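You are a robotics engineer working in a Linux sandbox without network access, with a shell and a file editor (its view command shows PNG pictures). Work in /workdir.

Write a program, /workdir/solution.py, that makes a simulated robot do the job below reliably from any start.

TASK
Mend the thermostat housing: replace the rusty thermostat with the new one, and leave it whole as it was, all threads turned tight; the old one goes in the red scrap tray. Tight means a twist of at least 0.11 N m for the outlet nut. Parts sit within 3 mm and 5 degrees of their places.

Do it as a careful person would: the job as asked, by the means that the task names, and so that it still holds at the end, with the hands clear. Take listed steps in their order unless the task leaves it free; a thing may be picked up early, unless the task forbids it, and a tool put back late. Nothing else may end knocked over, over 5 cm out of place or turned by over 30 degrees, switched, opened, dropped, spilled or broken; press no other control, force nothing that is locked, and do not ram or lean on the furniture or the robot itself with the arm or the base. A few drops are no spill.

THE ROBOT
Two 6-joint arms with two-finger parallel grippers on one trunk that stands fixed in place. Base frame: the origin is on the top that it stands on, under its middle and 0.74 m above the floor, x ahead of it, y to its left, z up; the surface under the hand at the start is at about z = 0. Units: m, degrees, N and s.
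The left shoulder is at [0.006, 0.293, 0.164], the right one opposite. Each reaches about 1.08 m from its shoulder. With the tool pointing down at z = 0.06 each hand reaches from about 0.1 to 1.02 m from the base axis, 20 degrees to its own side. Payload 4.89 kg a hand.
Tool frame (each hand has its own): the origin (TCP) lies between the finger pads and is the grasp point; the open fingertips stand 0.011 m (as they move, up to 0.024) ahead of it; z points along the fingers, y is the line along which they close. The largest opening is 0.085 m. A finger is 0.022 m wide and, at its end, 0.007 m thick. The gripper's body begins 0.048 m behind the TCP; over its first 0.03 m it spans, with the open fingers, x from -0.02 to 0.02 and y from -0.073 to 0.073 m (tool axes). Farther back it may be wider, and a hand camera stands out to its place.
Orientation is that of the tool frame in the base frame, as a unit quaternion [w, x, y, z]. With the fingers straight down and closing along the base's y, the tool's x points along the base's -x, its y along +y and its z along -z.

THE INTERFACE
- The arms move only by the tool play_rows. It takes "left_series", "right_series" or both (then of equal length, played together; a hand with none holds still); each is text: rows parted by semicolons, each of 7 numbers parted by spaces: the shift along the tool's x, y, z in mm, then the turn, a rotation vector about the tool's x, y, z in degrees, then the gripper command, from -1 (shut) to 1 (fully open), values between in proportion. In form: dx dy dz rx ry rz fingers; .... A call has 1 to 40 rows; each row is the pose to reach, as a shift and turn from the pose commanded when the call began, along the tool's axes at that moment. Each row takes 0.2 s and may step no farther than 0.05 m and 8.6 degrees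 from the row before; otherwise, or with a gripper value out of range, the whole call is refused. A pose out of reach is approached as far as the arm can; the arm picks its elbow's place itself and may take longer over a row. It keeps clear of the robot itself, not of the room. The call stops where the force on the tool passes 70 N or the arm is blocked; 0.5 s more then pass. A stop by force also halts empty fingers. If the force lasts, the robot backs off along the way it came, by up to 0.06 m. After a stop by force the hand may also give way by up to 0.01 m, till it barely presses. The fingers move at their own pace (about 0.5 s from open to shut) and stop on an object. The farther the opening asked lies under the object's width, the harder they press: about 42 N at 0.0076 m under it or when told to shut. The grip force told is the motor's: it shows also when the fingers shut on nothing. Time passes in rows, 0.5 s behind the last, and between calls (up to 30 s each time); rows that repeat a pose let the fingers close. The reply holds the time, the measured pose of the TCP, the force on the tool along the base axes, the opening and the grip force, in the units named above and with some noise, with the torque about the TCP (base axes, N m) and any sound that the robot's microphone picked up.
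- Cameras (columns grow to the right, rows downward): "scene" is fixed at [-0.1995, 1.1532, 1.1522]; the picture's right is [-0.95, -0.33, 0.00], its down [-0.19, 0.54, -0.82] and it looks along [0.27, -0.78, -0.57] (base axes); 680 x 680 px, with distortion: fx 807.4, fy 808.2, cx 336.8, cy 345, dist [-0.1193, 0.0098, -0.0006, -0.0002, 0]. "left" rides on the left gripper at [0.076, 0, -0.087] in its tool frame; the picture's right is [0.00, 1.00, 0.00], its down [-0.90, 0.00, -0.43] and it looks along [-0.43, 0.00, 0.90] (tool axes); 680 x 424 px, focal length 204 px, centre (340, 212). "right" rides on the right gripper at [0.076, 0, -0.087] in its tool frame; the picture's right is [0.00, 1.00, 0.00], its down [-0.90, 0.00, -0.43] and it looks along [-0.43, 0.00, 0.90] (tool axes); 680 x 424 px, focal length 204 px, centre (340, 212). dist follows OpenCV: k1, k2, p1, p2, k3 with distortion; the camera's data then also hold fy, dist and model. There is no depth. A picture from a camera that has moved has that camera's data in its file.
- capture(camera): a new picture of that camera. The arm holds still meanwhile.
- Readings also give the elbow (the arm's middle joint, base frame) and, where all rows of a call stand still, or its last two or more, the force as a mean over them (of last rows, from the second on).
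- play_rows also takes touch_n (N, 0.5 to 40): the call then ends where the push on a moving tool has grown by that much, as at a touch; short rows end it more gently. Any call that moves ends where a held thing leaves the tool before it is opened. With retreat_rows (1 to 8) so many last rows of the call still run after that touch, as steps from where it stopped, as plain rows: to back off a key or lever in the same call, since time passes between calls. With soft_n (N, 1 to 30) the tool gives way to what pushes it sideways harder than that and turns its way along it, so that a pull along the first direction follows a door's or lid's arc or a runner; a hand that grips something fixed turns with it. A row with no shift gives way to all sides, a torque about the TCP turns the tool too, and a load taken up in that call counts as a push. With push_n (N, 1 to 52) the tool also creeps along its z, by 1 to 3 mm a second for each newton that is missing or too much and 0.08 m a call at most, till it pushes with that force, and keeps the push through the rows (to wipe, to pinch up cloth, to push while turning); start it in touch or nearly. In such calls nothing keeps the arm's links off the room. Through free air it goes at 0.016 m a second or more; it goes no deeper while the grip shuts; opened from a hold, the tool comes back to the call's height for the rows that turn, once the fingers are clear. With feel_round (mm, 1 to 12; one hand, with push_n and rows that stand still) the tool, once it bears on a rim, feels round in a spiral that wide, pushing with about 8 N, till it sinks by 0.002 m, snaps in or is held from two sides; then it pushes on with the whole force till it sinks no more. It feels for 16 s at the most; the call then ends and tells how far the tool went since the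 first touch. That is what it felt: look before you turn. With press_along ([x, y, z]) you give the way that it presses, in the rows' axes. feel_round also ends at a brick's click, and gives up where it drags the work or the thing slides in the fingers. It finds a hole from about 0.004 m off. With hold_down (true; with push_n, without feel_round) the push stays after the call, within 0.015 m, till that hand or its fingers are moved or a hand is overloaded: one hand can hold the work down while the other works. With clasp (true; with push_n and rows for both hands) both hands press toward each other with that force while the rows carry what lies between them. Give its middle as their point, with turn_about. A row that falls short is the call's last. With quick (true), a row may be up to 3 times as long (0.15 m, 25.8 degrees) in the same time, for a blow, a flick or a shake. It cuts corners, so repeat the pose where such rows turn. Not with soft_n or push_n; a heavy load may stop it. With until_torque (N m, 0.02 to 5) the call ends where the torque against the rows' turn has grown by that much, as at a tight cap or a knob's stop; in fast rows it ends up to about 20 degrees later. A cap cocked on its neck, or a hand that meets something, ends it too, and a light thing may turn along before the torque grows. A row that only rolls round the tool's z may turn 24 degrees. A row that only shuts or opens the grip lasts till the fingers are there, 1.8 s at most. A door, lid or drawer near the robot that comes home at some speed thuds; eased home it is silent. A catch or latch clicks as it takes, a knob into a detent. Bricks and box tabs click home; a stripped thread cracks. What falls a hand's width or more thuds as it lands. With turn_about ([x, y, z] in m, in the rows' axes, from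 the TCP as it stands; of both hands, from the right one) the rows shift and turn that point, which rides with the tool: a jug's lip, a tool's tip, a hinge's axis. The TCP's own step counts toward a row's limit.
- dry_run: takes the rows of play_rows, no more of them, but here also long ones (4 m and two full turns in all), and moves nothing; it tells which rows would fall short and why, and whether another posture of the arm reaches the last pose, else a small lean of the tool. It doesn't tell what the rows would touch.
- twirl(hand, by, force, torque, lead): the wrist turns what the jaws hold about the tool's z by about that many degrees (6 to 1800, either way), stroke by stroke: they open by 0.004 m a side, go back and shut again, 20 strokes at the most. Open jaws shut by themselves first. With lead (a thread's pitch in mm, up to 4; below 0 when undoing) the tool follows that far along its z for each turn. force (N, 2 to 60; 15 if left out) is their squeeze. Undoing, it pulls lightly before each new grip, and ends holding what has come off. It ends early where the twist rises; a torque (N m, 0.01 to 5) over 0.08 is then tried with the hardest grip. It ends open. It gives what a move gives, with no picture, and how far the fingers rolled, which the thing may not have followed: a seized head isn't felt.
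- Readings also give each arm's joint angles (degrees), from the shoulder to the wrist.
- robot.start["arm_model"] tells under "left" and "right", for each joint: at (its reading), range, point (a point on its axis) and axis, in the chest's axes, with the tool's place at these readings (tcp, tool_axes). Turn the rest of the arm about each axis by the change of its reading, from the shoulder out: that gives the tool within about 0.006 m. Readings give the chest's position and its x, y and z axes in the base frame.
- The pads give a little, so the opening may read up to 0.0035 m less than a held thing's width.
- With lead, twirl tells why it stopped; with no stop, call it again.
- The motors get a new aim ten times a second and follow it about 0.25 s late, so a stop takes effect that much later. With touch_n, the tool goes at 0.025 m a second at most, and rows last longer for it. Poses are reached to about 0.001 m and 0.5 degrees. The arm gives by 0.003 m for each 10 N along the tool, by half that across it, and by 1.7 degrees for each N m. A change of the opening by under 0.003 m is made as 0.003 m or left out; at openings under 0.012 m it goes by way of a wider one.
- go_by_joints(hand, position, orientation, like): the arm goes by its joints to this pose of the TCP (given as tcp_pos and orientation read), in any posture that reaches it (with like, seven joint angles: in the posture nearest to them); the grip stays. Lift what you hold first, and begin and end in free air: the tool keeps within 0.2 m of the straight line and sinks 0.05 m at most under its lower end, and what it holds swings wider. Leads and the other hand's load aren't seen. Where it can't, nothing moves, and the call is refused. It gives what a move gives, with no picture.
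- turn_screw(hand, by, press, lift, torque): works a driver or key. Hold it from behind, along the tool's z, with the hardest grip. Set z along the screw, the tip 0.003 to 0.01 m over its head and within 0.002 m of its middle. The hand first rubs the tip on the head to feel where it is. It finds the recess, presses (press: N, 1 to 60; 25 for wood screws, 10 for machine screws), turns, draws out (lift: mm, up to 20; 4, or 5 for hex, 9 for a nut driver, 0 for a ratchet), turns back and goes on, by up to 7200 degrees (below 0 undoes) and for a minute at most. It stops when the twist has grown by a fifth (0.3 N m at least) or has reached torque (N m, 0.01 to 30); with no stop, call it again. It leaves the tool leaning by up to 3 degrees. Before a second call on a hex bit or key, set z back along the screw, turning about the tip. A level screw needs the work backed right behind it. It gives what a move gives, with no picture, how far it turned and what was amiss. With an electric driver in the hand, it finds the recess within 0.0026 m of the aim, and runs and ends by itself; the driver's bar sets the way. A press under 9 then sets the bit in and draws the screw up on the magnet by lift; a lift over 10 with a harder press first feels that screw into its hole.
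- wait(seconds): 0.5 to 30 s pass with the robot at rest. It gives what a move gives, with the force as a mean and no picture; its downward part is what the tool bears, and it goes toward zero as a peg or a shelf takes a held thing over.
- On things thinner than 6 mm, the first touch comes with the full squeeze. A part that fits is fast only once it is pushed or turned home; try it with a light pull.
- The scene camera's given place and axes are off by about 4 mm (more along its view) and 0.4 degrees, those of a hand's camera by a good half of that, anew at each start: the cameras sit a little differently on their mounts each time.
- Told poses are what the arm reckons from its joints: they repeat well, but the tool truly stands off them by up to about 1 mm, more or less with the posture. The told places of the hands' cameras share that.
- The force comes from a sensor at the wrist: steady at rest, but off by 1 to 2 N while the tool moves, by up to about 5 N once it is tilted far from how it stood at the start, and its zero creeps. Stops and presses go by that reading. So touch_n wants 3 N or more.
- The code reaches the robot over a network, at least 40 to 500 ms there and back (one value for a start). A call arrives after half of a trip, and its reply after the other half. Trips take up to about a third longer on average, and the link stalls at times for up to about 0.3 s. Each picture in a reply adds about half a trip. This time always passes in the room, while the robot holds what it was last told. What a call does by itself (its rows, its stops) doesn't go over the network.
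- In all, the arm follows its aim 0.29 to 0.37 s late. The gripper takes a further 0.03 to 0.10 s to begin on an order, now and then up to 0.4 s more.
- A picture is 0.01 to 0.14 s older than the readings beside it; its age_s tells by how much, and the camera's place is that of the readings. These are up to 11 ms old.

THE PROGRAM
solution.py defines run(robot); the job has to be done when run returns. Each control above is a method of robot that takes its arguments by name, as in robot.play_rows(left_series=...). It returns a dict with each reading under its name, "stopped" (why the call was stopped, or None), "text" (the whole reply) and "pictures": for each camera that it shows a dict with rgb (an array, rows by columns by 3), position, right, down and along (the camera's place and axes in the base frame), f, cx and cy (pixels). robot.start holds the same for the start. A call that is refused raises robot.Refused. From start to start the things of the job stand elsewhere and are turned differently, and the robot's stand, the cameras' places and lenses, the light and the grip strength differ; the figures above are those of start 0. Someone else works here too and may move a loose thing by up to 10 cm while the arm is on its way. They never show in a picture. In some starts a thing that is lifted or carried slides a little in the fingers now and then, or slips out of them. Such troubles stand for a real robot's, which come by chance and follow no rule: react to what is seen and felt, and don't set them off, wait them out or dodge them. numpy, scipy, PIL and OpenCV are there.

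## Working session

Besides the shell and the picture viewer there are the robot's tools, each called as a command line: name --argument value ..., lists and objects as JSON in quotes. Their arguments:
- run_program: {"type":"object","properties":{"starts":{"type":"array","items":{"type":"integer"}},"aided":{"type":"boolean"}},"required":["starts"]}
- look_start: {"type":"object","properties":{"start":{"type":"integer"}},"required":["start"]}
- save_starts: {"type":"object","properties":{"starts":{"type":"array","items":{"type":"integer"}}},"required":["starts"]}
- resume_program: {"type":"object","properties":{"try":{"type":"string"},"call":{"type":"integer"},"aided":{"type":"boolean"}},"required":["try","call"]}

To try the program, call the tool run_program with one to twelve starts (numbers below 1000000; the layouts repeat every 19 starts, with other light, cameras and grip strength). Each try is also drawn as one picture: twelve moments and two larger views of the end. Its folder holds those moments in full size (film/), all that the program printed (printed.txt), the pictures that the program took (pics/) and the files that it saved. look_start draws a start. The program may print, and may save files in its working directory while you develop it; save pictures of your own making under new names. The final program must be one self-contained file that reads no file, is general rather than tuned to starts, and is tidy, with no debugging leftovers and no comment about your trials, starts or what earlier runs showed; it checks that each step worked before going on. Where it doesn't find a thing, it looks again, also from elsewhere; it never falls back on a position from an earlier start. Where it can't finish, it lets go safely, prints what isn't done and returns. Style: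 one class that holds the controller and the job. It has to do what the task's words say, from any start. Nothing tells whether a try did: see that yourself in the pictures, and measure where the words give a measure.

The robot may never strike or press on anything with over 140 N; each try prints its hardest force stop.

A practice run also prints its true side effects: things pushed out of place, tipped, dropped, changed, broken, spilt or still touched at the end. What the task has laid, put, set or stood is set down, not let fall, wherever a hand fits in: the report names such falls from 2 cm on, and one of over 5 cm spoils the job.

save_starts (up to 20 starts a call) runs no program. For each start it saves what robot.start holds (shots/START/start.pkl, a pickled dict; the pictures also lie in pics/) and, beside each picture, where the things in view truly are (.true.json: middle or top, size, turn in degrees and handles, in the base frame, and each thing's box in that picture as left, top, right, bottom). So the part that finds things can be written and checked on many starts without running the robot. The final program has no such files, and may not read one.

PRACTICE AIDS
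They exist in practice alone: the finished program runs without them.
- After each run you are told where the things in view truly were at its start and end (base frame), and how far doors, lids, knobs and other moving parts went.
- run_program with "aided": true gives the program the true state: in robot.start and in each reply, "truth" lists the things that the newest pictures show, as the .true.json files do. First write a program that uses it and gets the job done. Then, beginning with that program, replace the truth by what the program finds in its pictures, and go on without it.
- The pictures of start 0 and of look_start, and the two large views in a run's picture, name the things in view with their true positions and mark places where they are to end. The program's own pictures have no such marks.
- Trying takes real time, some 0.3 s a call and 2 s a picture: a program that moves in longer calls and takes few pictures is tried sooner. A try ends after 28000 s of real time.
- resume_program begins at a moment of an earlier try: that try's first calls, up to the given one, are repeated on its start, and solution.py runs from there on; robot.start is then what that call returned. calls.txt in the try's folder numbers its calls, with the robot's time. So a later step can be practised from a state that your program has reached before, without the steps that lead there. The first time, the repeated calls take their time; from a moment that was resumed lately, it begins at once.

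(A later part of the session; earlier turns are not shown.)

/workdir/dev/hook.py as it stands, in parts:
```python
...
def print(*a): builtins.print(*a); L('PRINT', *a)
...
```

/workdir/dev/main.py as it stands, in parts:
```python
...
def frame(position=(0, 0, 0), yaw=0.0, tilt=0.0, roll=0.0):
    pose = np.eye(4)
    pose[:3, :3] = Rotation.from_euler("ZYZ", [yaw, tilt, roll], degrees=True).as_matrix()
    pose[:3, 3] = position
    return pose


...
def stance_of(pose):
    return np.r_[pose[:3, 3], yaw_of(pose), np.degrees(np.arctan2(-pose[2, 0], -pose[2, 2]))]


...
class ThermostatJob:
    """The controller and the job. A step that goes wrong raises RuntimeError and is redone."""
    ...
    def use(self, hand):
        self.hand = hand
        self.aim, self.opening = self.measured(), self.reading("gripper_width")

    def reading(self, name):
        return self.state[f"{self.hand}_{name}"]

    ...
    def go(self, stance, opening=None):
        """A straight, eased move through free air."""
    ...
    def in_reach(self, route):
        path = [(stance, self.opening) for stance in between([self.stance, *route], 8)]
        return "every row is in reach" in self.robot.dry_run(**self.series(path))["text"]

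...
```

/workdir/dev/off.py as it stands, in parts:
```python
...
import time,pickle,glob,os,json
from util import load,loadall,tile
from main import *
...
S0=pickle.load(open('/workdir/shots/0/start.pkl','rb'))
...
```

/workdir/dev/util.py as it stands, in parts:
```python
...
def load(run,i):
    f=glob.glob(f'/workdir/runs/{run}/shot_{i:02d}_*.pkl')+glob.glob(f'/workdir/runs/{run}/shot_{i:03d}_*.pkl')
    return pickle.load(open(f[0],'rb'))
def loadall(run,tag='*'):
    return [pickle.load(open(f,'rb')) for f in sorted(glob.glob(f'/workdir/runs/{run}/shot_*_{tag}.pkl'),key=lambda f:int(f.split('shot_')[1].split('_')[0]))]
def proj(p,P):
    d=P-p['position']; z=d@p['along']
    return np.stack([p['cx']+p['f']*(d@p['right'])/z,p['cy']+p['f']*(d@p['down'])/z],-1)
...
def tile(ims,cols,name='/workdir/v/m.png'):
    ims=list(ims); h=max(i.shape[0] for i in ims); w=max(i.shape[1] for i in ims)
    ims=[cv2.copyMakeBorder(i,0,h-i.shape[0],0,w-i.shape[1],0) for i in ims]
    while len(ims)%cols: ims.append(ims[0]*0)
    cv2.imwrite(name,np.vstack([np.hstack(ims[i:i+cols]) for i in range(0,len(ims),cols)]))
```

```bash
cd /workdir; grep -n "free_spot\|recognise\|PRINT\|> attempt" runs/015_start20/log.txt | cut -c1-170 | head -50;  grep -n -B12 -m1 "can't get at" runs/015_start20/log.txt | cut -c1-200; echo; grep -n -B32 -m1 "out of reach" runs/015_start22/log.txt | cut -c1-200 | grep -v in_reach
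```

```text
2: > attempt find_housing t 4.8
32: > attempt remove_nut left nut t 35.8
68:  free_spot = [  0.172   0.104   0.028 -30.      0.   ]
76: > attempt remove_nut far nut t 168.0
110:  free_spot = [0.444 0.264 0.028 0.    0.   ]
118: > attempt remove_nut right nut t 295.1
157:  free_spot = [ 0.22   0.008  0.028 30.     0.   ]
165: > attempt remove_outlet t 426.4
184:  free_spot = [  0.5402  -0.2001   0.0635 -30.       0.    ]
196: > attempt scrap_old t 473.3
224:    recognise scrap tray (view,view,view) [ 0.352 -0.184  0.   ] = <[ 0.3511 -0.1815  0.0002] y55.6 t0.3>
240:     recognise rusty thermostat (view,view,view) [0.3299 0.1202 0.037 ] = <[0.3303 0.119  0.0373] y89.3 t1.7>
257:  PRINT Trouble: the rusty thermostat slipped out of the fingers
286:    recognise scrap tray (view,view,view) [ 0.3511 -0.1815  0.0002] = <[ 0.351  -0.1815  0.0002] y55.7 t0.1>
302:     recognise rusty thermostat (view,view,view) [ 0.3512 -0.181   0.    ] = <[ 0.351  -0.1806  0.0036] y90.3 t0.5>
333:    recognise rusty thermostat (view,view,view) [ 0.351  -0.1816  0.0041] = <[ 0.3509 -0.1816  0.0036] y89.6 t0.6>
348:    recognise scrap tray (view,view,view) [ 0.351  -0.1815  0.0002] = <[ 0.3509 -0.1813  0.0004] y55.7 t0.1>
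349: > attempt fit_new t 653.4
377:     recognise new thermostat (view,view,view) [0.204 0.244 0.   ] = <[0.2083 0.2407 0.0003] y103.2 t0.6>
407:     recognise new thermostat (view,view,view) [0.3299 0.1202 0.037 ] = <[0.3304 0.1196 0.0359] y90.2 t0.6>
408: > attempt fit_outlet t 726.7
435:     recognise outlet (view,view,view) [ 0.54   -0.1999 -0.0029] = <[ 0.5404 -0.2     0.0003] y15.0 t0.1>
468:     recognise outlet (view,view,view) [0.3299 0.1202 0.068 ] = <[0.3305 0.1199 0.0678] y-0.2 t0.2>
469: > attempt fit_nut left nut t 805.7
505:     recognise left nut (view,view,view) [0.172 0.104 0.   ] = None
538:     recognise left nut (view,view,view) [0.232 0.008 0.   ] = <[0.2193 0.0082 0.0002] y29.4 t0.0>
623: > attempt fit_nut far nut t 1065.2
656:     recognise far nut (view,view,view) [0.444 0.264 0.   ] = <[ 0.4443  0.2643 -0.0003] y0.5 t0.0>
743: > attempt fit_nut right nut t 1297.6
780:     recognise right nut (view,view,view) [0.22  0.008 0.   ] = None
838:     recognise right nut (view,view,view) [ 0.316 -0.352  0.   ] = <[ 0.3192 -0.3477  0.0101] y89.5 t95.3>
852:  PRINT Trouble: the hand can't get at the right nut
900:     recognise right nut (view,view,view) [ 0.3192 -0.3477  0.0101] = <[ 0.3174 -0.3463  0.0182] y94.0 t100.2>
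914:  PRINT Trouble: the hand can't get at the right nut
965:     recognise right nut (view,view,view) [ 0.3174 -0.3463  0.0182] = <[ 0.3172 -0.3443  0.0273] y81.7 t103.5>
979:  PRINT Trouble: the hand can't get at the right nut
1030:     recognise right nut (view,view,view) [ 0.3172 -0.3443  0.0273] = <[ 0.3147 -0.3424  0.0344] y83.9 t103.6>
1044:  PRINT Trouble: the hand can't get at the right nut
1095:     recognise right nut (view,view,view) [ 0.3147 -0.3424  0.0344] = <[ 0.3117 -0.3401  0.0427] y83.9 t104.3>
1109:  PRINT Trouble: the hand can't get at the right nut
1114: PRINT Not done: screw the right nut on tight
840-    in_reach ([   0.3158   -0.3519    0.0943 -140.0057    0.0431],[  0.3193  -0.3411   0.0943 -90.5742  16.    ],[  0.3193  -0.3411   0.0298 -90.5742  16.    ]) = False
841-    in_reach ([   0.3158   -0.3519    0.1308 -140.0057    0.0431],[   0.4       0.05      0.1308 -140.0057    0.0431],[  0.4      0.05     0.1308 -90.5742  16.    ]) = False
842-    reachable [  0.3193  -0.3411   0.0298 -90.5742  16.    ] 0.0290 = False
843-    in_reach ([   0.3158   -0.3519    0.0959 -140.0057    0.0431],[  0.3193  -0.3397   0.0959  89.4258 -20.    ],[  0.3193  -0.3397   0.0293  89.4258 -20.    ]) = False
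844-    in_reach ([   0.3158   -0.3519    0.1341 -140.0057    0.0431],[   0.4       0.05      0.1341 -140.0057    0.0431],[  0.4      0.05     0.1341  89.4258 -20.    ]) = False
845-    reachable [  0.3193  -0.3397   0.0293  89.4258 -20.    ] 0.0290 = False
846-    in_reach ([   0.3158   -0.3519    0.094  -140.0057    0.0431],[  0.3192  -0.3464   0.094  -90.5742   1.    ],[  0.3192  -0.3464   0.0306 -90.5742   1.    ]) = False
847-    in_reach ([   0.3158   -0.3519    0.1202 -140.0057    0.0431],[   0.4       0.05      0.1202 -140.0057    0.0431],[  0.4      0.05     0.1202 -90.5742   1.    ]) = False
848-    reachable [  0.3192  -0.3464   0.0306 -90.5742   1.    ] 0.0290 = False
849-    in_reach ([   0.3158   -0.3519    0.094  -140.0057    0.0431],[ 0.3192 -0.3464  0.094  89.4258 -1.    ],[ 0.3192 -0.3464  0.0306 89.4258 -1.    ]) = False
850-    in_reach ([   0.3158   -0.3519    0.1203 -140.0057    0.0431],[   0.4       0.05      0.1203 -140.0057    0.0431],[ 0.4     0.05    0.1203 89.4258 -1.    ]) = False
851-    reachable [ 0.3192 -0.3464  0.0306 89.4258 -1.    ] 0.0290 = False
852:  PRINT Trouble: the hand can't get at the right nut

239-    > fly [  0.2805  -0.0297   0.1193 -89.5366   0.    ] 0.0260 t 546.5
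240-     . 555.0 28 [ 0.2806 -0.0294  0.1189] [-89.4   0.1] F [-0.5, -0.7, 0.0] Mz 0.02 w 0.0259 0.0 
241-    . 557.7 8 [ 0.2807 -0.0296  0.1   ] [-89.4   0.1] F [-0.7, -0.9, 0.1] Mz -0.01 w 0.0256 0.0 touch_n 
242-    . 559.4 2 [ 0.2807 -0.0296  0.1   ] [-89.4   0.1] F [-0.7, -0.6, -0.2] Mz -0.01 w 0.012 32.6 
243-    . 563.4 15 [ 0.2807 -0.0295  0.136 ] [-89.4   0.1] F [-0.2, -0.4, -0.9] Mz -0.03 w 0.012 32.9 touch_n 
246-  reachable [   0.2353   -0.2806    0.0671 -150.        0.    ] 0.0000 = False
249-  reachable [ 0.2352 -0.2806  0.0671  0.      0.    ] 0.0000 = False
252-  reachable [ 0.2352 -0.2807  0.0671 30.      0.    ] 0.0000 = False
255-  reachable [  0.2353  -0.2806   0.0671 -90.       0.    ] 0.0000 = False
258-  reachable [  0.2352  -0.2806   0.0671 -60.       0.    ] 0.0000 = False
261-  reachable [   0.2353   -0.2806    0.0671 -120.        0.    ] 0.0000 = False
264-  reachable [  0.2352  -0.2806   0.0671 -30.       0.    ] 0.0000 = False
267-  reachable [ 0.2352 -0.2807  0.0671 60.      0.    ] 0.0000 = False
270-  reachable [ 0.2352 -0.2808  0.0671 90.      0.    ] 0.0000 = False
271:  PRINT Trouble: the scrap tray is out of reach
```

```bash
cd /workdir && grep -n -B8 "gasket_clings" runs/015_start24/log.txt | cut -c1-200;  grep -n -B42 -m1 "no room" runs/015_start29/log.txt | cut -c1-200 | grep -v "^[0-9]*- *\. "
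```

```text
178-   . 424.2 17 [0.3305 0.0698 0.1346] [-45.   0.] F [0.3, -0.7, 0.2] Mz -0.01 w 0.0601 0.0 touch_n 
179-   . 425.7 2 [0.3304 0.0699 0.1346] [-45.   0.] F [-0.3, -0.8, 0.6] Mz 0.0 w 0.0337 24.6 
180-   . 429.5 15 [0.3302 0.07   0.1707] [-45.   0.] F [0.1, -1.0, -1.7] Mz -0.05 w 0.0337 24.9 touch_n 
181-  free_spot = [  0.4121   0.5039   0.0637 -30.       0.    ]
182-  > fly [  0.4121   0.5039   0.1187 -30.       0.    ] 0.0000 t 429.5
183-   . 436.2 29 [0.4125 0.5041 0.1597] [-29.9  -0.1] F [0.3, 0.0, -3.2] Mz -0.05 w 0.0337 24.7 
184-   . 437.7 4 [0.412  0.5038 0.1184] [-29.9  -0.1] F [0.2, -0.2, -1.9] Mz -0.02 w 0.0337 25.0 
185-  shot 19 outlet gasket [0.417, 0.505, 0.06] -75.0 0
186:  gasket_clings = False
348-     > fly [  0.53  -0.01   0.35   0.   -25.5 ] 0.0850 t 600.7
350-     shot 43 leaflet [0.58, 0.084, 0.133] -96.0 0
351-     > fly [  0.38  -0.27   0.35   0.   -25.5 ] 0.0850 t 604.2
352-      in_reach ([  0.5296  -0.0098   0.35     0.0101 -25.4622],[  0.38  -0.27   0.35   0.   -25.5 ],[  0.38  -0.27   0.35   0.   -25.5 ]) = False
353-      in_reach ([  0.5296  -0.0098   0.35     0.0101 -25.4622],[  0.4      0.05     0.2907   0.0101 -25.4622],[  0.4      0.05     0.2907   0.     -25.5   ]) = False
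357-     shot 44 outlet gasket [0.433, -0.247, 0.009] -75.0 0
358-    suggest new thermostat = [[0.22  0.216 0.   ]]
359-    > inspect new thermostat [0.22  0.216 0.   ] t 610.9
360-     > fly [ 0.22    0.216   0.1083 50.      0.    ] 0.0850 t 610.9
363-     shot 45 new thermostat [0.21, 0.224, 0.024] 167.0 123
364-     > fly [  0.22     0.216    0.1083 -45.       0.    ] 0.0850 t 617.6
366-     shot 46 new thermostat [0.21, 0.224, 0.024] 167.0 123
367-     > fly [   0.22      0.216     0.1083 -140.        0.    ] 0.0850 t 622.7
369-     shot 47 new thermostat [0.21, 0.224, 0.024] 167.0 123
370-     refine new thermostat (view,view,view) <[0.2099 0.2229 0.    ] y59.8 t0.0> True = (0.1967,<[ 0.2123  0.2233 -0.0001] y57.9 t3.2>)
371-     refine new thermostat (view,view,view) <[0.2113 0.2243 0.    ] y106.2 t0.0> True = (0.1930,<[ 0.2113  0.2247 -0.0006] y105.6 t0.9>)
372-     refine new thermostat (view,view,view) <[0.2099 0.2214 0.    ] y46.5 t0.0> True = (0.2123,<[ 0.2096  0.2216 -0.0009] y45.0 t1.5>)
373-     refine new thermostat (view,view,view) <[0.2457 0.224  0.011 ] y-180.7 t66.0> True = (0.2189,<[0.2442 0.2207 0.009 ] y-185.3 t64.4>)
374-     refine new thermostat (view,view,view) <[0.2436 0.2159 0.011 ] y-194.0 t66.0> True = (0.2166,<[0.243  0.2147 0.0107] y-194.3 t65.8>)
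375-     refine new thermostat (view,view,view) <[0.2455 0.2185 0.011 ] y-187.3 t66.0> True = (0.2222,<[0.2443 0.218  0.0091] y-189.8 t65.0>)
376-     refine new thermostat (view,view,view) <[0.2436 0.2159 0.011 ] y-171.9 t66.0> True = (0.2328,<[0.2433 0.2155 0.01  ] y-173.3 t65.2>)
377-     refine new thermostat (view,view,view) <[0.2428 0.2091 0.011 ] y-178.5 t66.0> True = (0.2131,<[0.2428 0.2099 0.0115] y-179.7 t66.9>)
378-     refine new thermostat (view,view,view) <[0.2455 0.2185 0.011 ] y-165.2 t66.0> True = (0.2590,<[0.2438 0.2177 0.0087] y-168.0 t63.7>)
379-     refine new thermostat (view,view,view) <[0.2408 0.2159 0.011 ] y-104.0 t66.0> True = (0.2815,<[0.2385 0.2173 0.0074] y-105.0 t59.7>)
380-     refine new thermostat (view,view,view) <[0.2455 0.2185 0.011 ] y-97.3 t66.0> True = (0.2532,<[0.2443 0.2176 0.0084] y-103.5 t64.4>)
381-     refine new thermostat (view,view,view) <[0.2414 0.2077 0.011 ] y-110.6 t66.0> True = (0.2068,<[0.2415 0.208  0.011 ] y-107.2 t66.9>)
382-     refine new thermostat (view,view,view) <[0.2455 0.2199 0.011 ] y-29.5 t66.0> True = (0.2508,<[0.2438 0.2184 0.0084] y-32.2 t63.5>)
383-     refine new thermostat (view,view,view) <[0.2408 0.2173 0.011 ] y-36.1 t66.0> True = (0.2863,<[0.2389 0.2173 0.0081] y-38.0 t60.4>)
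384-     refine new thermostat (view,view,view) <[0.2428 0.2077 0.011 ] y-42.8 t66.0> True = (0.1678,<[0.2423 0.2068 0.0124] y-42.3 t66.9>)
385-     refine new thermostat (view,view,view) <[0.1907 0.2293 0.0412] y-14.7 t128.0> True = (0.4383,<[0.1893 0.2297 0.0413] y-14.6 t125.6>)
386-     refine new thermostat (view,view,view) <[0.1916 0.227  0.0412] y-8.0 t128.0> True = (0.4379,<[0.1928 0.2271 0.0389] y-9.6 t131.3>)
387-     refine new thermostat (view,view,view) <[0.1914 0.2315 0.0412] y-21.3 t128.0> True = (0.4381,<[0.1896 0.2301 0.041 ] y-15.2 t125.9>)
388-     recognise new thermostat (view,view,view) [0.22  0.216 0.   ] = <[0.1893 0.2297 0.0413] y-14.6 t125.6>
389-   > pick_up_fallen new thermostat t 627.7
390:  PRINT Trouble: there is no room for the hand round the new thermostat
```

```bash
cd /workdir/dev && cat > hist.py <<'E'
import sys
from util import *
for run in sys.argv[1:]:
    print('==',run); last={}
    for i,p in enumerate(loadall(run)):
        for t in p['truth'] or []:
            if 'centre' not in t: continue
            L=last.setdefault(t['name'],[]); c=np.r_[t['centre'],t['tilt']/1000]
            if not any(np.linalg.norm(c-o)<0.006 for o in L):
                if L and (t['name']!='outlet nut' or len(L)>2): print(i,p['tag'],t['name'],t['centre'],t['yaw'],t['tilt'],'hand',p['pose'][0].round(3))
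                L.append(c)
E
python hist.py 015_start29 015_start20; grep -n "shot\|> attempt" ../runs/015_start20/log.txt | sed -n '66,85p' | cut -c1-120; sed -n 506,538p ../runs/015_start20/log.txt | grep -v "^ *\. " | cut -c1-200
```

```text
== 015_start29
1 survey leaflet [0.876, 0.15, 0.133] 90.0 0 hand [0.6  0.06 0.35]
10 survey outlet nut [0.204, 0.12, 0.006] -60.0 0 hand [0.449 0.32  0.351]
13 survey outlet nut [0.412, 0.248, 0.006] -89.0 0 hand [0.45 0.32 0.35]
16 survey outlet nut [0.188, 0.04, 0.006] -119.0 0 hand [ 0.45  -0.2    0.349]
19 attempt outlet gasket [0.433, -0.246, 0.06] -75.0 0 hand [ 0.427 -0.248  0.118]
19 attempt water outlet [0.443, -0.244, 0.092] -75.0 0 hand [ 0.427 -0.248  0.118]
20 survey outlet gasket [0.433, -0.247, 0.009] -75.0 0 hand [ 0.452 -0.199  0.35 ]
20 survey water outlet [0.443, -0.244, 0.041] -75.0 0 hand [ 0.452 -0.199  0.35 ]
29 attempt rusty thermostat [0.234, -0.122, 0.104] -90.0 0 hand [ 0.234 -0.122  0.141]
30 inspect rusty thermostat [0.234, -0.121, 0.03] -90.0 0 hand [ 0.234 -0.122  0.112]
39 inspect new thermostat [0.21, 0.224, 0.024] 167.0 123 hand [0.292 0.204 0.108]
== 015_start20
1 survey leaflet [0.876, 0.2, 0.133] 90.0 0 hand [0.6  0.06 0.35]
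10 survey outlet nut [0.172, 0.104, 0.006] -60.0 0 hand [0.452 0.318 0.35 ]
13 survey outlet nut [0.445, 0.264, 0.006] -90.0 0 hand [0.449 0.32  0.35 ]
16 survey outlet nut [0.22, 0.008, 0.006] -121.0 0 hand [ 0.45  -0.201  0.35 ]
19 attempt outlet gasket [0.545, -0.199, 0.06] -75.0 0 hand [ 0.54  -0.2    0.118]
19 attempt water outlet [0.555, -0.196, 0.093] -75.0 0 hand [ 0.54  -0.2    0.118]
20 survey outlet gasket [0.546, -0.199, 0.009] -75.0 0 hand [ 0.45  -0.199  0.35 ]
20 survey water outlet [0.556, -0.196, 0.041] -75.0 0 hand [ 0.45  -0.199  0.35 ]
29 attempt rusty thermostat [0.351, -0.182, 0.105] -90.0 0 hand [ 0.351 -0.182  0.143]
30 survey rusty thermostat [0.351, -0.181, 0.03] -90.0 0 hand [ 0.45 -0.2   0.35]
52 inspect new thermostat [0.331, 0.119, 0.063] -90.0 0 hand [0.33  0.12  0.146]
68 inspect outlet nut [0.255, 0.077, 0.006] -61.0 0 hand [0.172 0.103 0.061]
419:   shot 57 outlet gasket [0.546, -0.199, 0.009] -75.0 0
425:     shot 58 outlet gasket [0.546, -0.199, 0.009] -75.0 0
428:     shot 59 outlet gasket [0.546, -0.199, 0.009] -75.0 0
431:     shot 60 outlet gasket [0.546, -0.199, 0.009] -75.0 0
443:  shot 61 outlet gasket [0.546, -0.198, 0.058] -75.0 0
458:     shot 62 outlet gasket [0.336, 0.12, 0.077] -90.0 0
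461:     shot 63 outlet gasket [0.336, 0.12, 0.077] -90.0 0
464:     shot 64 outlet gasket [0.336, 0.12, 0.077] -90.0 0
469: > attempt fit_nut left nut t 805.7
473:   shot 65 outlet nut [0.445, 0.264, 0.006] -90.0 0
476:   shot 66 leaflet [0.613, 0.229, 0.133] -93.0 0
479:   shot 67 rusty thermostat [0.351, -0.182, 0.03] -90.0 0
486:     shot 68 outlet nut [0.255, 0.077, 0.006] -61.0 0
489:     shot 69 outlet nut [0.255, 0.077, 0.006] -61.0 0
492:     shot 70 outlet nut [0.255, 0.077, 0.006] -61.0 0
510:     shot 71 outlet nut [0.445, 0.264, 0.006] -90.0 0
513:     shot 72 leaflet [0.613, 0.229, 0.133] -93.0 0
516:     shot 73 rusty thermostat [0.351, -0.182, 0.03] -90.0 0
522:     shot 74 outlet nut [0.22, 0.008, 0.006] -121.0 0
527:     shot 75 outlet nut [0.22, 0.008, 0.006] -121.0 0
    > survey 0.0000 t 835.9
     > fly [  0.45   0.32   0.35   0.   -25.5 ] 0.0850 t 835.9
     shot 71 outlet nut [0.445, 0.264, 0.006] -90.0 0
     > fly [  0.6    0.06   0.35   0.   -25.5 ] 0.0850 t 845.3
     shot 72 leaflet [0.613, 0.229, 0.133] -93.0 0
     > fly [  0.45  -0.2    0.35   0.   -25.5 ] 0.0850 t 849.1
     shot 73 rusty thermostat [0.351, -0.182, 0.03] -90.0 0
    suggest left nut = [[ 0.252 -0.356  0.   ] [ 0.444  0.276  0.   ] [ 0.232  0.008  0.   ] [ 0.316 -0.352  0.   ]]
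    > inspect left nut [0.232 0.008 0.   ] t 852.9
     > fly [ 0.232   0.008   0.0612 50.      0.    ] 0.0850 t 852.9
     shot 74 outlet nut [0.22, 0.008, 0.006] -121.0 0
     > fly [  0.232   0.008   0.063 -45.      0.   ] 0.0850 t 859.0
     shot 75 outlet nut [0.22, 0.008, 0.006] -121.0 0
     > fly [   0.232     0.008     0.0612 -140.        0.    ] 0.0850 t 866.8
     shot 76 outlet nut [0.22, 0.008, 0.006] -121.0 0
     refine left nut (view,view,view) <[0.2212 0.0074 0.    ] y45.0 t0.0> False = (0.5500,<[ 0.2193  0.0081 -0.    ] y46.5 t0.0>)
     refine left nut (view,view,view) <[0.2212 0.0074 0.    ] y0.0 t0.0> False = (0.5003,<[0.2193 0.0081 0.0001] y4.1 t0.0>)
     refine left nut (view,view,view) <[0.2212 0.0085 0.    ] y30.0 t0.0> False = (0.5996,<[0.2193 0.0082 0.0002] y29.4 t0.0>)
     refine left nut (view,view,view) <[0.2212 0.0074 0.012 ] y0.0 t180.0> False = (0.3942,<[0.221  0.0076 0.0115] y5.7 t180.0>)
     refine left nut (view,view,view) <[0.2212 0.0097 0.012 ] y30.0 t180.0> False = (0.4055,<[0.2208 0.0091 0.0119] y25.6 t180.0>)
     refine left nut (view,view,view) <[0.2212 0.0085 0.012 ] y45.0 t180.0> False = (0.3685,<[0.2212 0.0085 0.0117] y49.8 t180.0>)
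     recognise left nut (view,view,view) [0.232 0.008 0.   ] = <[0.2193 0.0082 0.0002] y29.4 t0.0>
```

```bash
cd /workdir/dev && sed -n 248,258p ../runs/015_start20/log.txt | cut -c1-220; python - <<'E'
from off import *
ims=[]
for r,i,P in (('015_start20',71,(0.255,0.077,0.006)),('015_start20',72,(0.255,0.077,0.006)),('015_start20',73,(0.255,0.077,0.006)),('015_start20',69,(0.255,0.077,0.006)),('015_start24',19,None),('015_start29',46,None)):
    p=load(r,i); im=p['rgb'][...,::-1].copy()
    if P: cv2.circle(im,tuple(proj(p,np.array(P)).astype(int).tolist()),12,(0,0,255),1)
    ims.append(np.ascontiguousarray(im[::-1,::-1]))
tile(ims,2)
E
```

```text
   . 536.4 3 [0.3299 0.1198 0.1588] [-90.6  -0.2] F [-0.3, 0.5, -2.1] Mz 0.01 w 0.0119 39.3 
   . 541.3 20 [ 0.351  -0.1821  0.16  ] [-90.2  -0. ] F [0.0, 0.8, -1.8] Mz -0.01 w 0.0119 38.7 
   . 542.7 3 [ 0.3509 -0.182   0.1428] [-90.2  -0. ] F [0.0, 0.3, -0.7] Mz 0.01 w 0.0119 38.8 
  shot 29 rusty thermostat [0.351, -0.182, 0.105] -90.0 0
  refine scrap tray (view) <[ 0.3511 -0.1815  0.0002] y55.6 t0.3> False = (0.9542,<[ 0.351  -0.1816  0.0002] y55.6 t0.3>)
  > set_down [  0.3511  -0.1818   0.0671 -90.       0.    ] t 542.7
   > fly [  0.3511  -0.1818   0.1221 -90.       0.    ] 0.0000 t 542.7
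    . 544.7 3 [ 0.3519 -0.1814  0.1221] [-90.2  -0. ] F [0.1, -0.2, -1.0] Mz 0.01 w 0.0119 39.0 
   . 548.0 26 [ 0.3511 -0.1812  0.0899] [-90.2  -0. ] F [0.3, 0.3, -0.5] Mz 0.0 w 0.0 30.7 touch_n STOP stopped in row 14 (left hand): the held thing left the tool; the commanded pose is now the measured one
  PRINT Trouble: the rusty thermostat slipped out of the fingers
  > free_hand t 548.0Traceback (most recent call last):
  File "<stdin>", line 5, in <module>
NameError: name 'proj' is not defined
```

View /workdir/v/m.png

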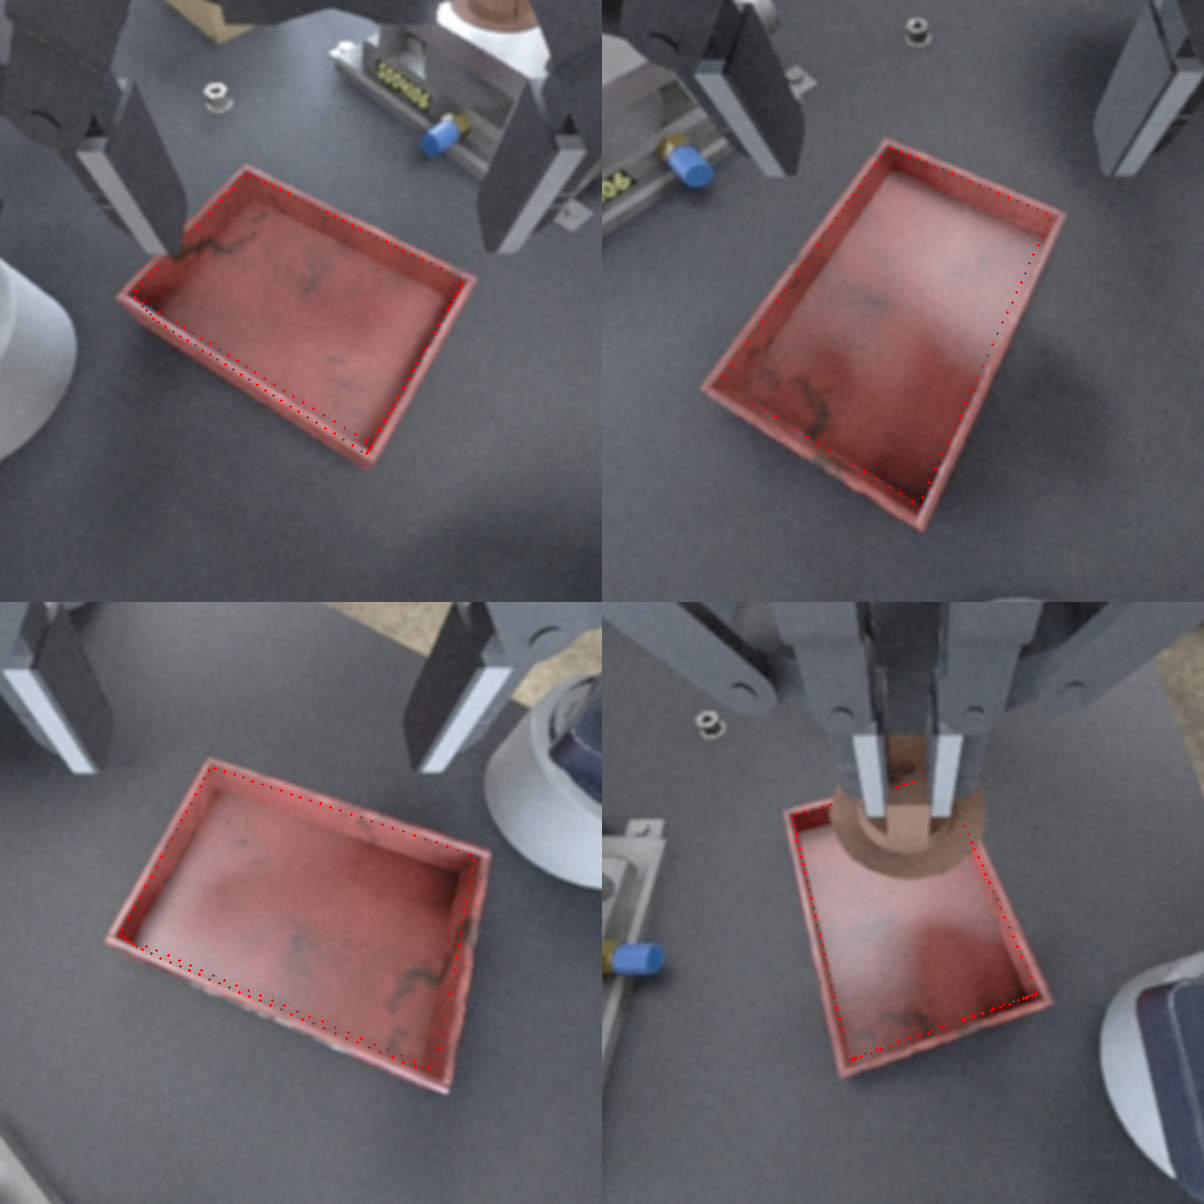

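```bash
cd /workdir/dev && sed -i 's/from util import load,loadall,tile/from util import load,loadall,tile,proj/' off.py && python - <<'E'
from off import *
ims=[]
for r,i,P in (('015_start20',71,(0.255,0.077,0.006)),('015_start20',72,(0.255,0.077,0.006)),('015_start20',73,(0.255,0.077,0.006)),('015_start20',69,(0.255,0.077,0.006)),('015_start24',19,None),('015_start29',46,None)):
    p=load(r,i); im=p['rgb'][...,::-1].copy()
    if P: cv2.circle(im,tuple(proj(p,np.array(P)).astype(int).tolist()),12,(0,0,255),1)
    ims.append(np.ascontiguousarray(im[::-1,::-1]))
tile(ims,2)
E
```

```text
(no output)
```

View /workdir/v/m.png

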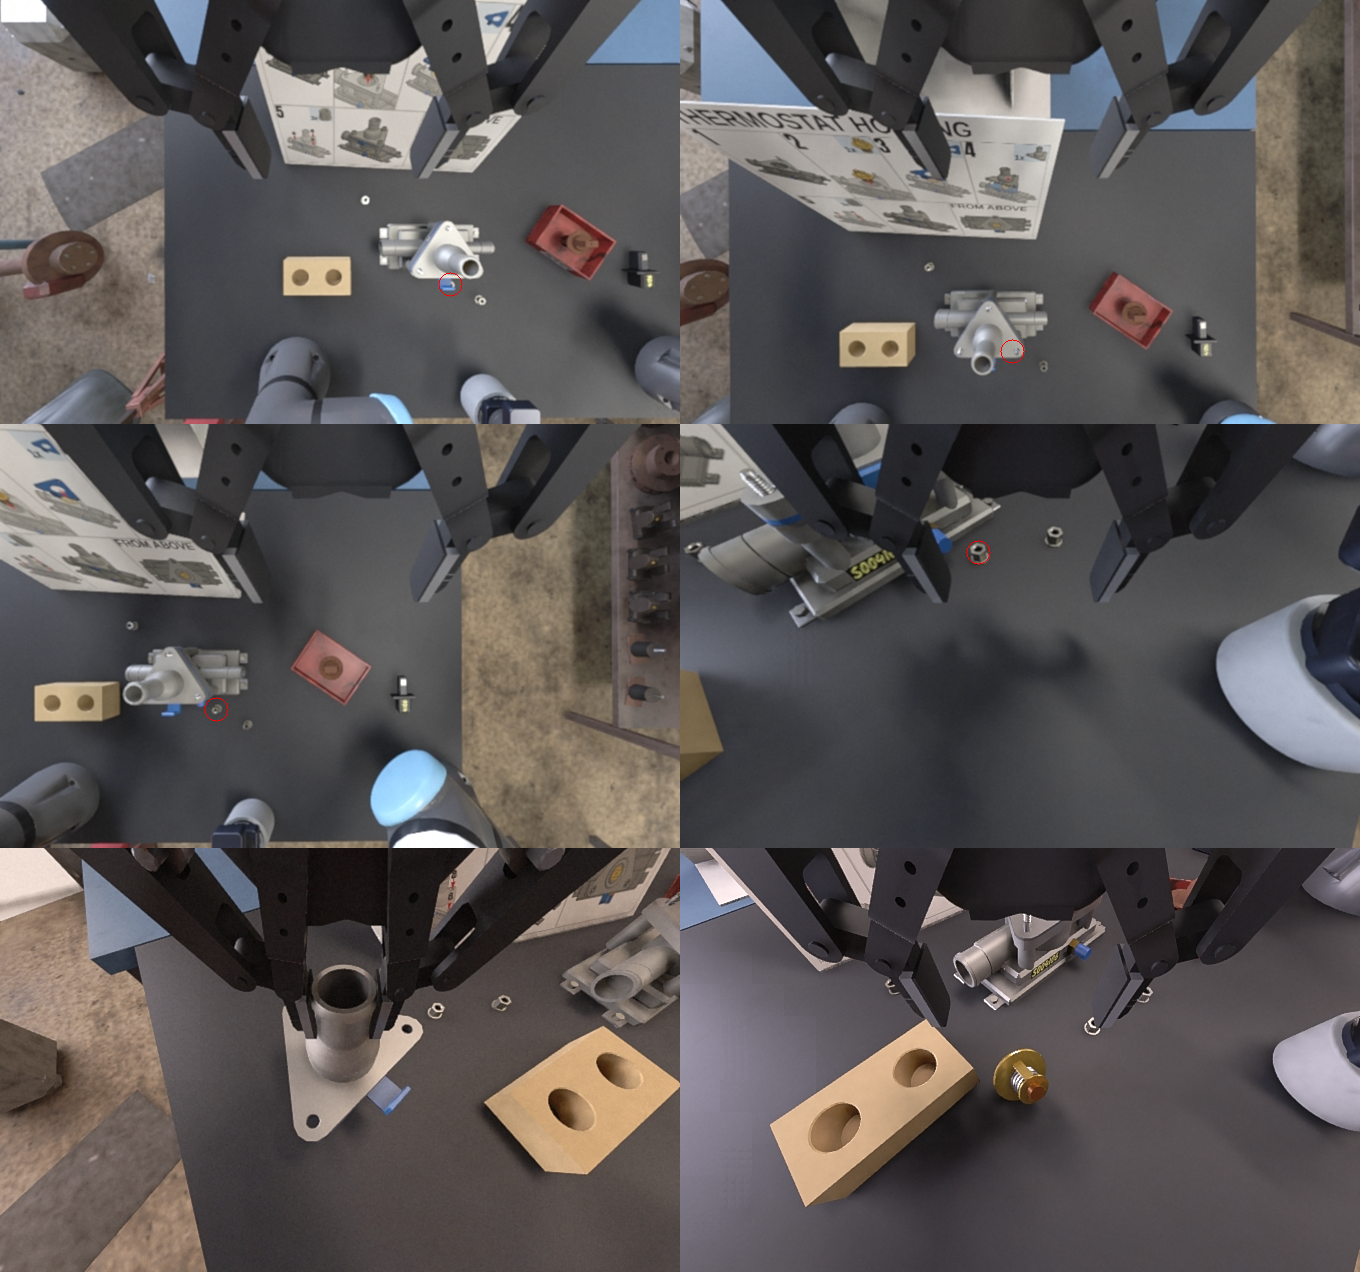

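```bash
cd /workdir/dev && python - <<'E'
from off import *
ims=[]
for s in range(19):
    p=pickle.load(open(f'../shots/{s}/start.pkl','rb'))['pictures']['scene']
    im=p['rgb'][...,::-1].copy()
    for P in ([0,-0.9,0],[0,-0.9,0.5],[0,-0.9,-0.74]): cv2.circle(im,tuple(proj(p,np.array(P)).astype(int).tolist()),6,(0,0,255),-1)
    ims.append(cv2.resize(im,(300,300),interpolation=cv2.INTER_AREA))
tile(ims,5)
for j in S0['arm_model']['right'].items(): print(j)
E
```

```text
('at', [5.07, -4.34, 0.0, 88.19, 83.86, 90.04, 5.16])
('range', [[-170.0, 170.0], [-95.0, 112.0], [0.0, 0.0], [2.0, 164.0], [-66.0, 273.0], [-170.0, 170.0], [-175.0, 175.0]])
('point', [[0.06, -0.42, 0.0], [0.0478, -0.2825, 0.0], [0.0478, -0.2825, 0.0], [0.0273, -0.4159, 0.4238], [0.4155, -0.3814, 0.4658], [0.4043, -0.2549, 0.4658], [0.504, -0.2461, 0.3659]])
('axis', [[0.0, 0.0, 1.0], [-0.0884, 0.9961, 0.0], [0.0, 0.0, 0.0], [-0.0884, 0.9961, 0.0], [0.0884, -0.9961, 0.0], [-0.9961, -0.0884, -0.0003], [0.0003, -0.0006, -1.0]])
('slides', [False, False, False, False, False, False, False])
('tcp', [0.504, -0.2462, 0.2238])
('tool_axes', [[-1.0, 0.0016, -0.0003], [0.0016, 1.0, -0.0006], [0.0003, -0.0006, -1.0]])
```

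View /workdir/v/m.png

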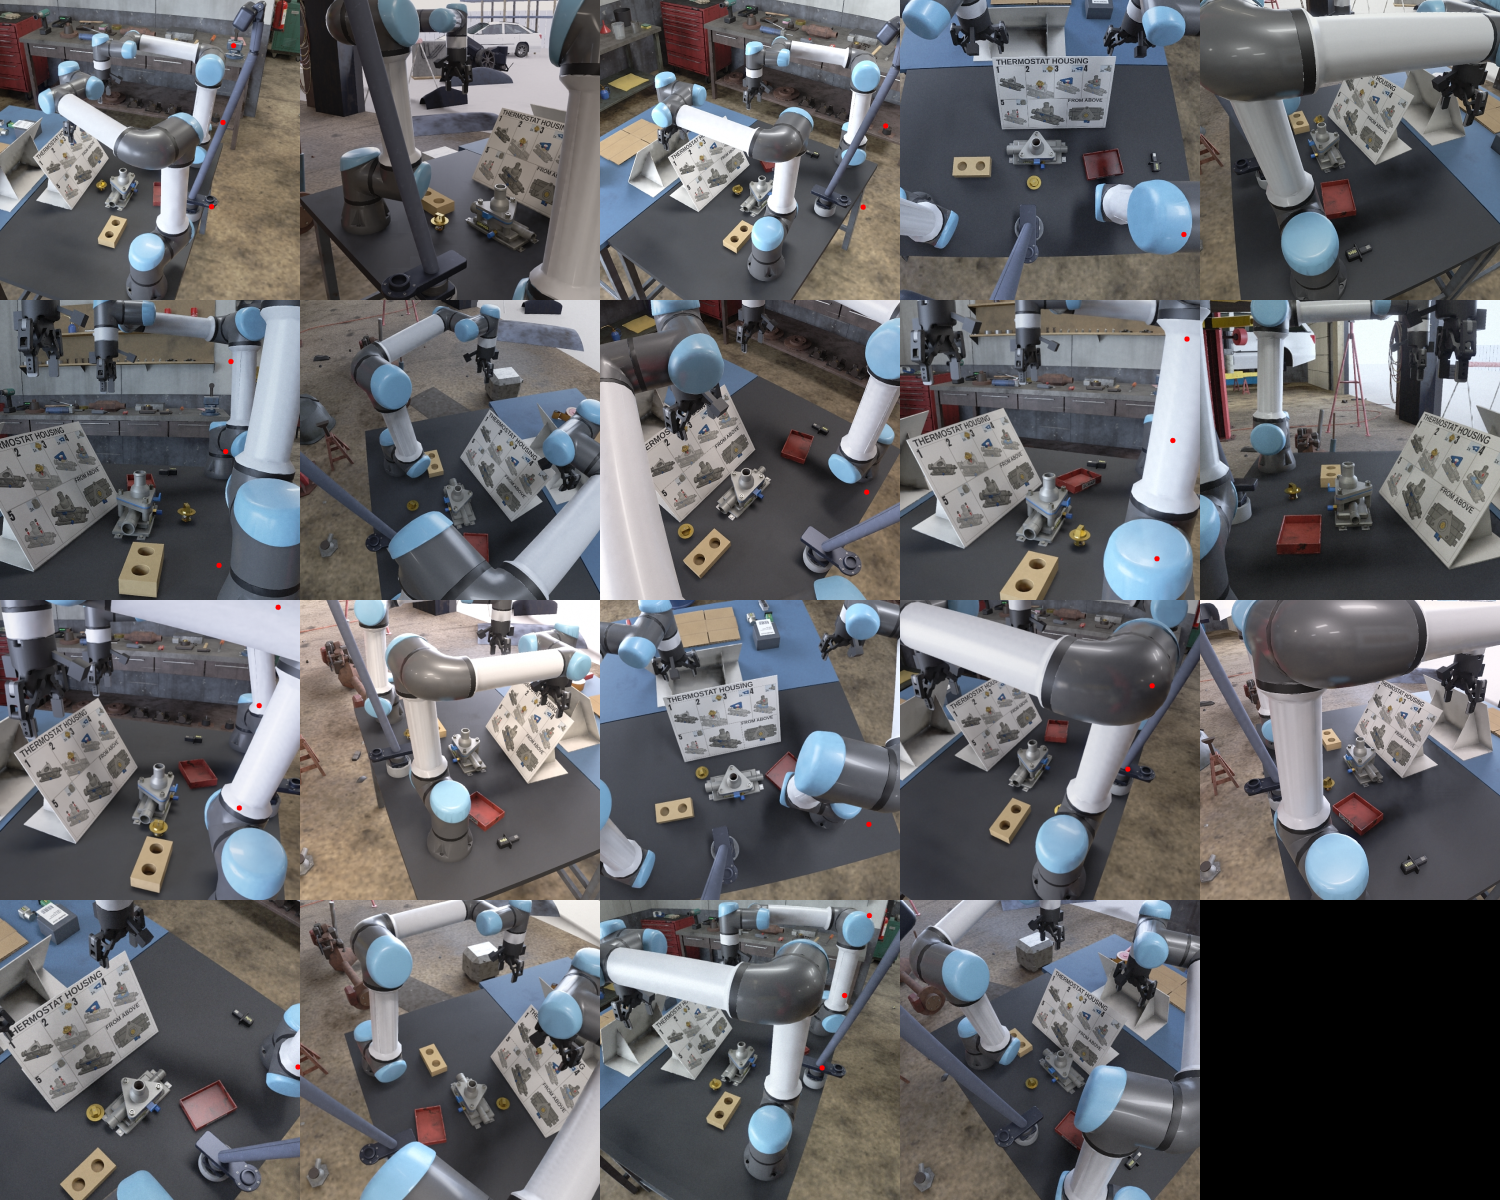

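```bash
cd /workdir && cat > dev/h_park.py <<'E'

import re
def run(robot):
    j = ThermostatJob(robot); j.heights *= 0
    j.use('left'); j.go(np.array([0.4, 0.1, 0.35, -60, 0]))
    def grid(tag):
        j.use('left'); print(tag, j.state['right_joint angles'], j.state['right_tcp_pos'])
        for z in (0.06, 0.16):
          for x in (0.4, 0.3, 0.2, 0.12):
            row = ''
            for y in np.arange(0.3, -0.55, -0.1):
                ok = j.in_reach([np.array([x, y, 0.2, -90, 0]), np.array([x, y, z, -90, 0])]); row += '#' if ok else '.'
            print(z, x, row)
    grid('start')
    for target in (-120, -160):
        j.use('right')
        pivot = frame([*j.bases[1], 0]); swing = (target - j.reading("joint angles")[0]) / 4
        for _ in range(4): j.go(stance_of(pivot @ frame(yaw=swing) @ inv(pivot) @ j.aim))
        grid(target)
E
cat dev/main.py dev/h_park.py > solution.py; python - <<'E'
import pickle
for s in range(19):
    S=pickle.load(open(f'/workdir/shots/{s}/start.pkl','rb'))
    print(s,S['arm_model']['right']['point'][0],S['arm_model']['left']['point'][0],S['right_tcp_pos'],S['right_joint angles'][0],S['left_tcp_pos'])
E
```

```text
0 [0.06, -0.42, 0.0] [0.06, 0.42, 0.0] [0.504, -0.2462, 0.388] 5.1 [0.4635, 0.1032, 0.3904]
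1 [0.06, -0.42, 0.0] [0.06, 0.42, 0.0] [0.5551, -0.077, 0.3773] 21.9 [0.5083, 0.5127, 0.3456]
2 [0.06, -0.42, 0.0] [0.06, 0.42, 0.0] [0.4667, -0.0864, 0.3819] 24.6 [0.5459, 0.3728, 0.3925]
3 [0.06, -0.42, 0.0] [0.06, 0.42, 0.0] [0.473, -0.3018, 0.3768] -2.2 [0.4627, 0.1057, 0.4038]
4 [0.06, -0.42, 0.0] [0.06, 0.42, 0.0] [0.5133, -0.2819, 0.3333] 0.5 [0.4769, 0.4774, 0.3335]
5 [0.06, -0.42, 0.0] [0.06, 0.42, 0.0] [0.4635, -0.1031, 0.3672] 23.1 [0.4901, 0.2733, 0.4159]
6 [0.06, -0.42, 0.0] [0.06, 0.42, 0.0] [0.5598, -0.043, 0.3469] 24.7 [0.5089, 0.5099, 0.3931]
7 [0.06, -0.42, 0.0] [0.06, 0.42, 0.0] [0.5745, -0.3562, 0.3687] -7.9 [0.3783, 0.0882, 0.4282]
8 [0.06, -0.42, 0.0] [0.06, 0.42, 0.0] [0.4613, -0.1127, 0.3757] 22.1 [0.5049, 0.2453, 0.4185]
9 [0.06, -0.42, 0.0] [0.06, 0.42, 0.0] [0.5168, -0.2187, 0.4044] 8.2 [0.588, 0.3071, 0.3679]
10 [0.06, -0.42, 0.0] [0.06, 0.42, 0.0] [0.558, -0.061, 0.33] 23.2 [0.4589, 0.4016, 0.4258]
11 [0.06, -0.42, 0.0] [0.06, 0.42, 0.0] [0.5024, -0.2494, 0.326] 4.6 [0.4666, 0.0874, 0.3918]
12 [0.06, -0.42, 0.0] [0.06, 0.42, 0.0] [0.5041, -0.4956, 0.3699] -26.9 [0.5599, 0.0327, 0.3282]
13 [0.06, -0.42, 0.0] [0.06, 0.42, 0.0] [0.4613, -0.112, 0.4076] 22.2 [0.4907, 0.2721, 0.3963]
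14 [0.06, -0.42, 0.0] [0.06, 0.42, 0.0] [0.5343, -0.1716, 0.3554] 13.2 [0.51, 0.2328, 0.3927]
15 [0.06, -0.42, 0.0] [0.06, 0.42, 0.0] [0.4613, -0.1096, 0.4098] 22.4 [0.5056, 0.244, 0.3559]
16 [0.06, -0.42, 0.0] [0.06, 0.42, 0.0] [0.4683, -0.0779, 0.4137] 25.4 [0.6392, 0.3633, 0.3324]
17 [0.06, -0.42, 0.0] [0.06, 0.42, 0.0] [0.4636, -0.1012, 0.3569] 23.2 [0.5662, 0.3365, 0.3713]
18 [0.06, -0.42, 0.0] [0.06, 0.42, 0.0] [0.4744, 0.0155, 0.4149] 33.5 [0.4757, 0.4276, 0.4147]
```

run_program --starts '[22]' --aided true

```text
start 22: the program ran to its end; ended at 104 s after 225 calls; force stops 0; side effects: none; picture: runs/016_start22/film.png
truly, at the start (base frame, m): new thermostat middle [0.164, -0.017, 0.026], turned -48.0 degrees; outlet gasket middle [0.285, -0.03, 0.077], turned -90.0 degrees; water outlet middle [0.296, -0.03, 0.109], turned -90.0 degrees; outlet nut middle [0.336, -0.03, 0.086], turned -90.0 degrees; outlet nut middle [0.256, 0.023, 0.086], turned -90.0 degrees; outlet nut middle [0.256, -0.083, 0.086], turned -90.0 degrees; red scrap tray top [0.234, -0.282, 0.004], turned -82.0 degrees; leaflet middle [0.487, -0.096, 0.133], turned -90.0 degrees; leaflet middle [0.826, 0.05, 0.133], turned 90.0 degrees
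truly, at the end (base frame, m): new thermostat middle [0.164, -0.017, 0.026], turned -48.0 degrees; outlet gasket middle [0.285, -0.03, 0.077], turned -90.0 degrees; water outlet middle [0.296, -0.03, 0.109], turned -90.0 degrees; outlet nut middle [0.336, -0.03, 0.086], turned -90.0 degrees; outlet nut middle [0.256, 0.023, 0.086], turned -90.0 degrees; outlet nut middle [0.256, -0.083, 0.086], turned -90.0 degrees; red scrap tray top [0.234, -0.282, 0.004], turned -82.0 degrees; leaflet middle [0.487, -0.096, 0.133], turned -90.0 degrees
start [-20.3, -9.8, 0.0, 88.3, 78.5, 90.0, -20.2] [0.493, -0.4371, 0.4186]
0.06 0.4 #######..
0.06 0.3 ########.
0.06 0.2 .####....
0.06 0.12 .####....
0.16 0.4 #######..
0.16 0.3 ########.
0.16 0.2 .####....
0.16 0.12 .####....
-120 [-120.1, -9.9, 0.0, 88.3, 78.4, 90.0, -20.3] [-0.03, -0.8427, 0.4192]
0.06 0.4 #######..
0.06 0.3 #######..
0.06 0.2 .######..
0.06 0.12 .#####...
0.16 0.4 #######..
0.16 0.3 #######..
0.16 0.2 .######..
0.16 0.12 .######..
-160 [-159.9, -10.0, 0.0, 88.5, 78.7, 90.1, -20.1] [-0.2799, -0.6867, 0.4189]
0.06 0.4 #######..
0.06 0.3 ########.
0.06 0.2 .######..
0.06 0.12 .######..
0.16 0.4 #######..
0.16 0.3 ########.
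0.16 0.2 .######..
0.16 0.12 .######..
```

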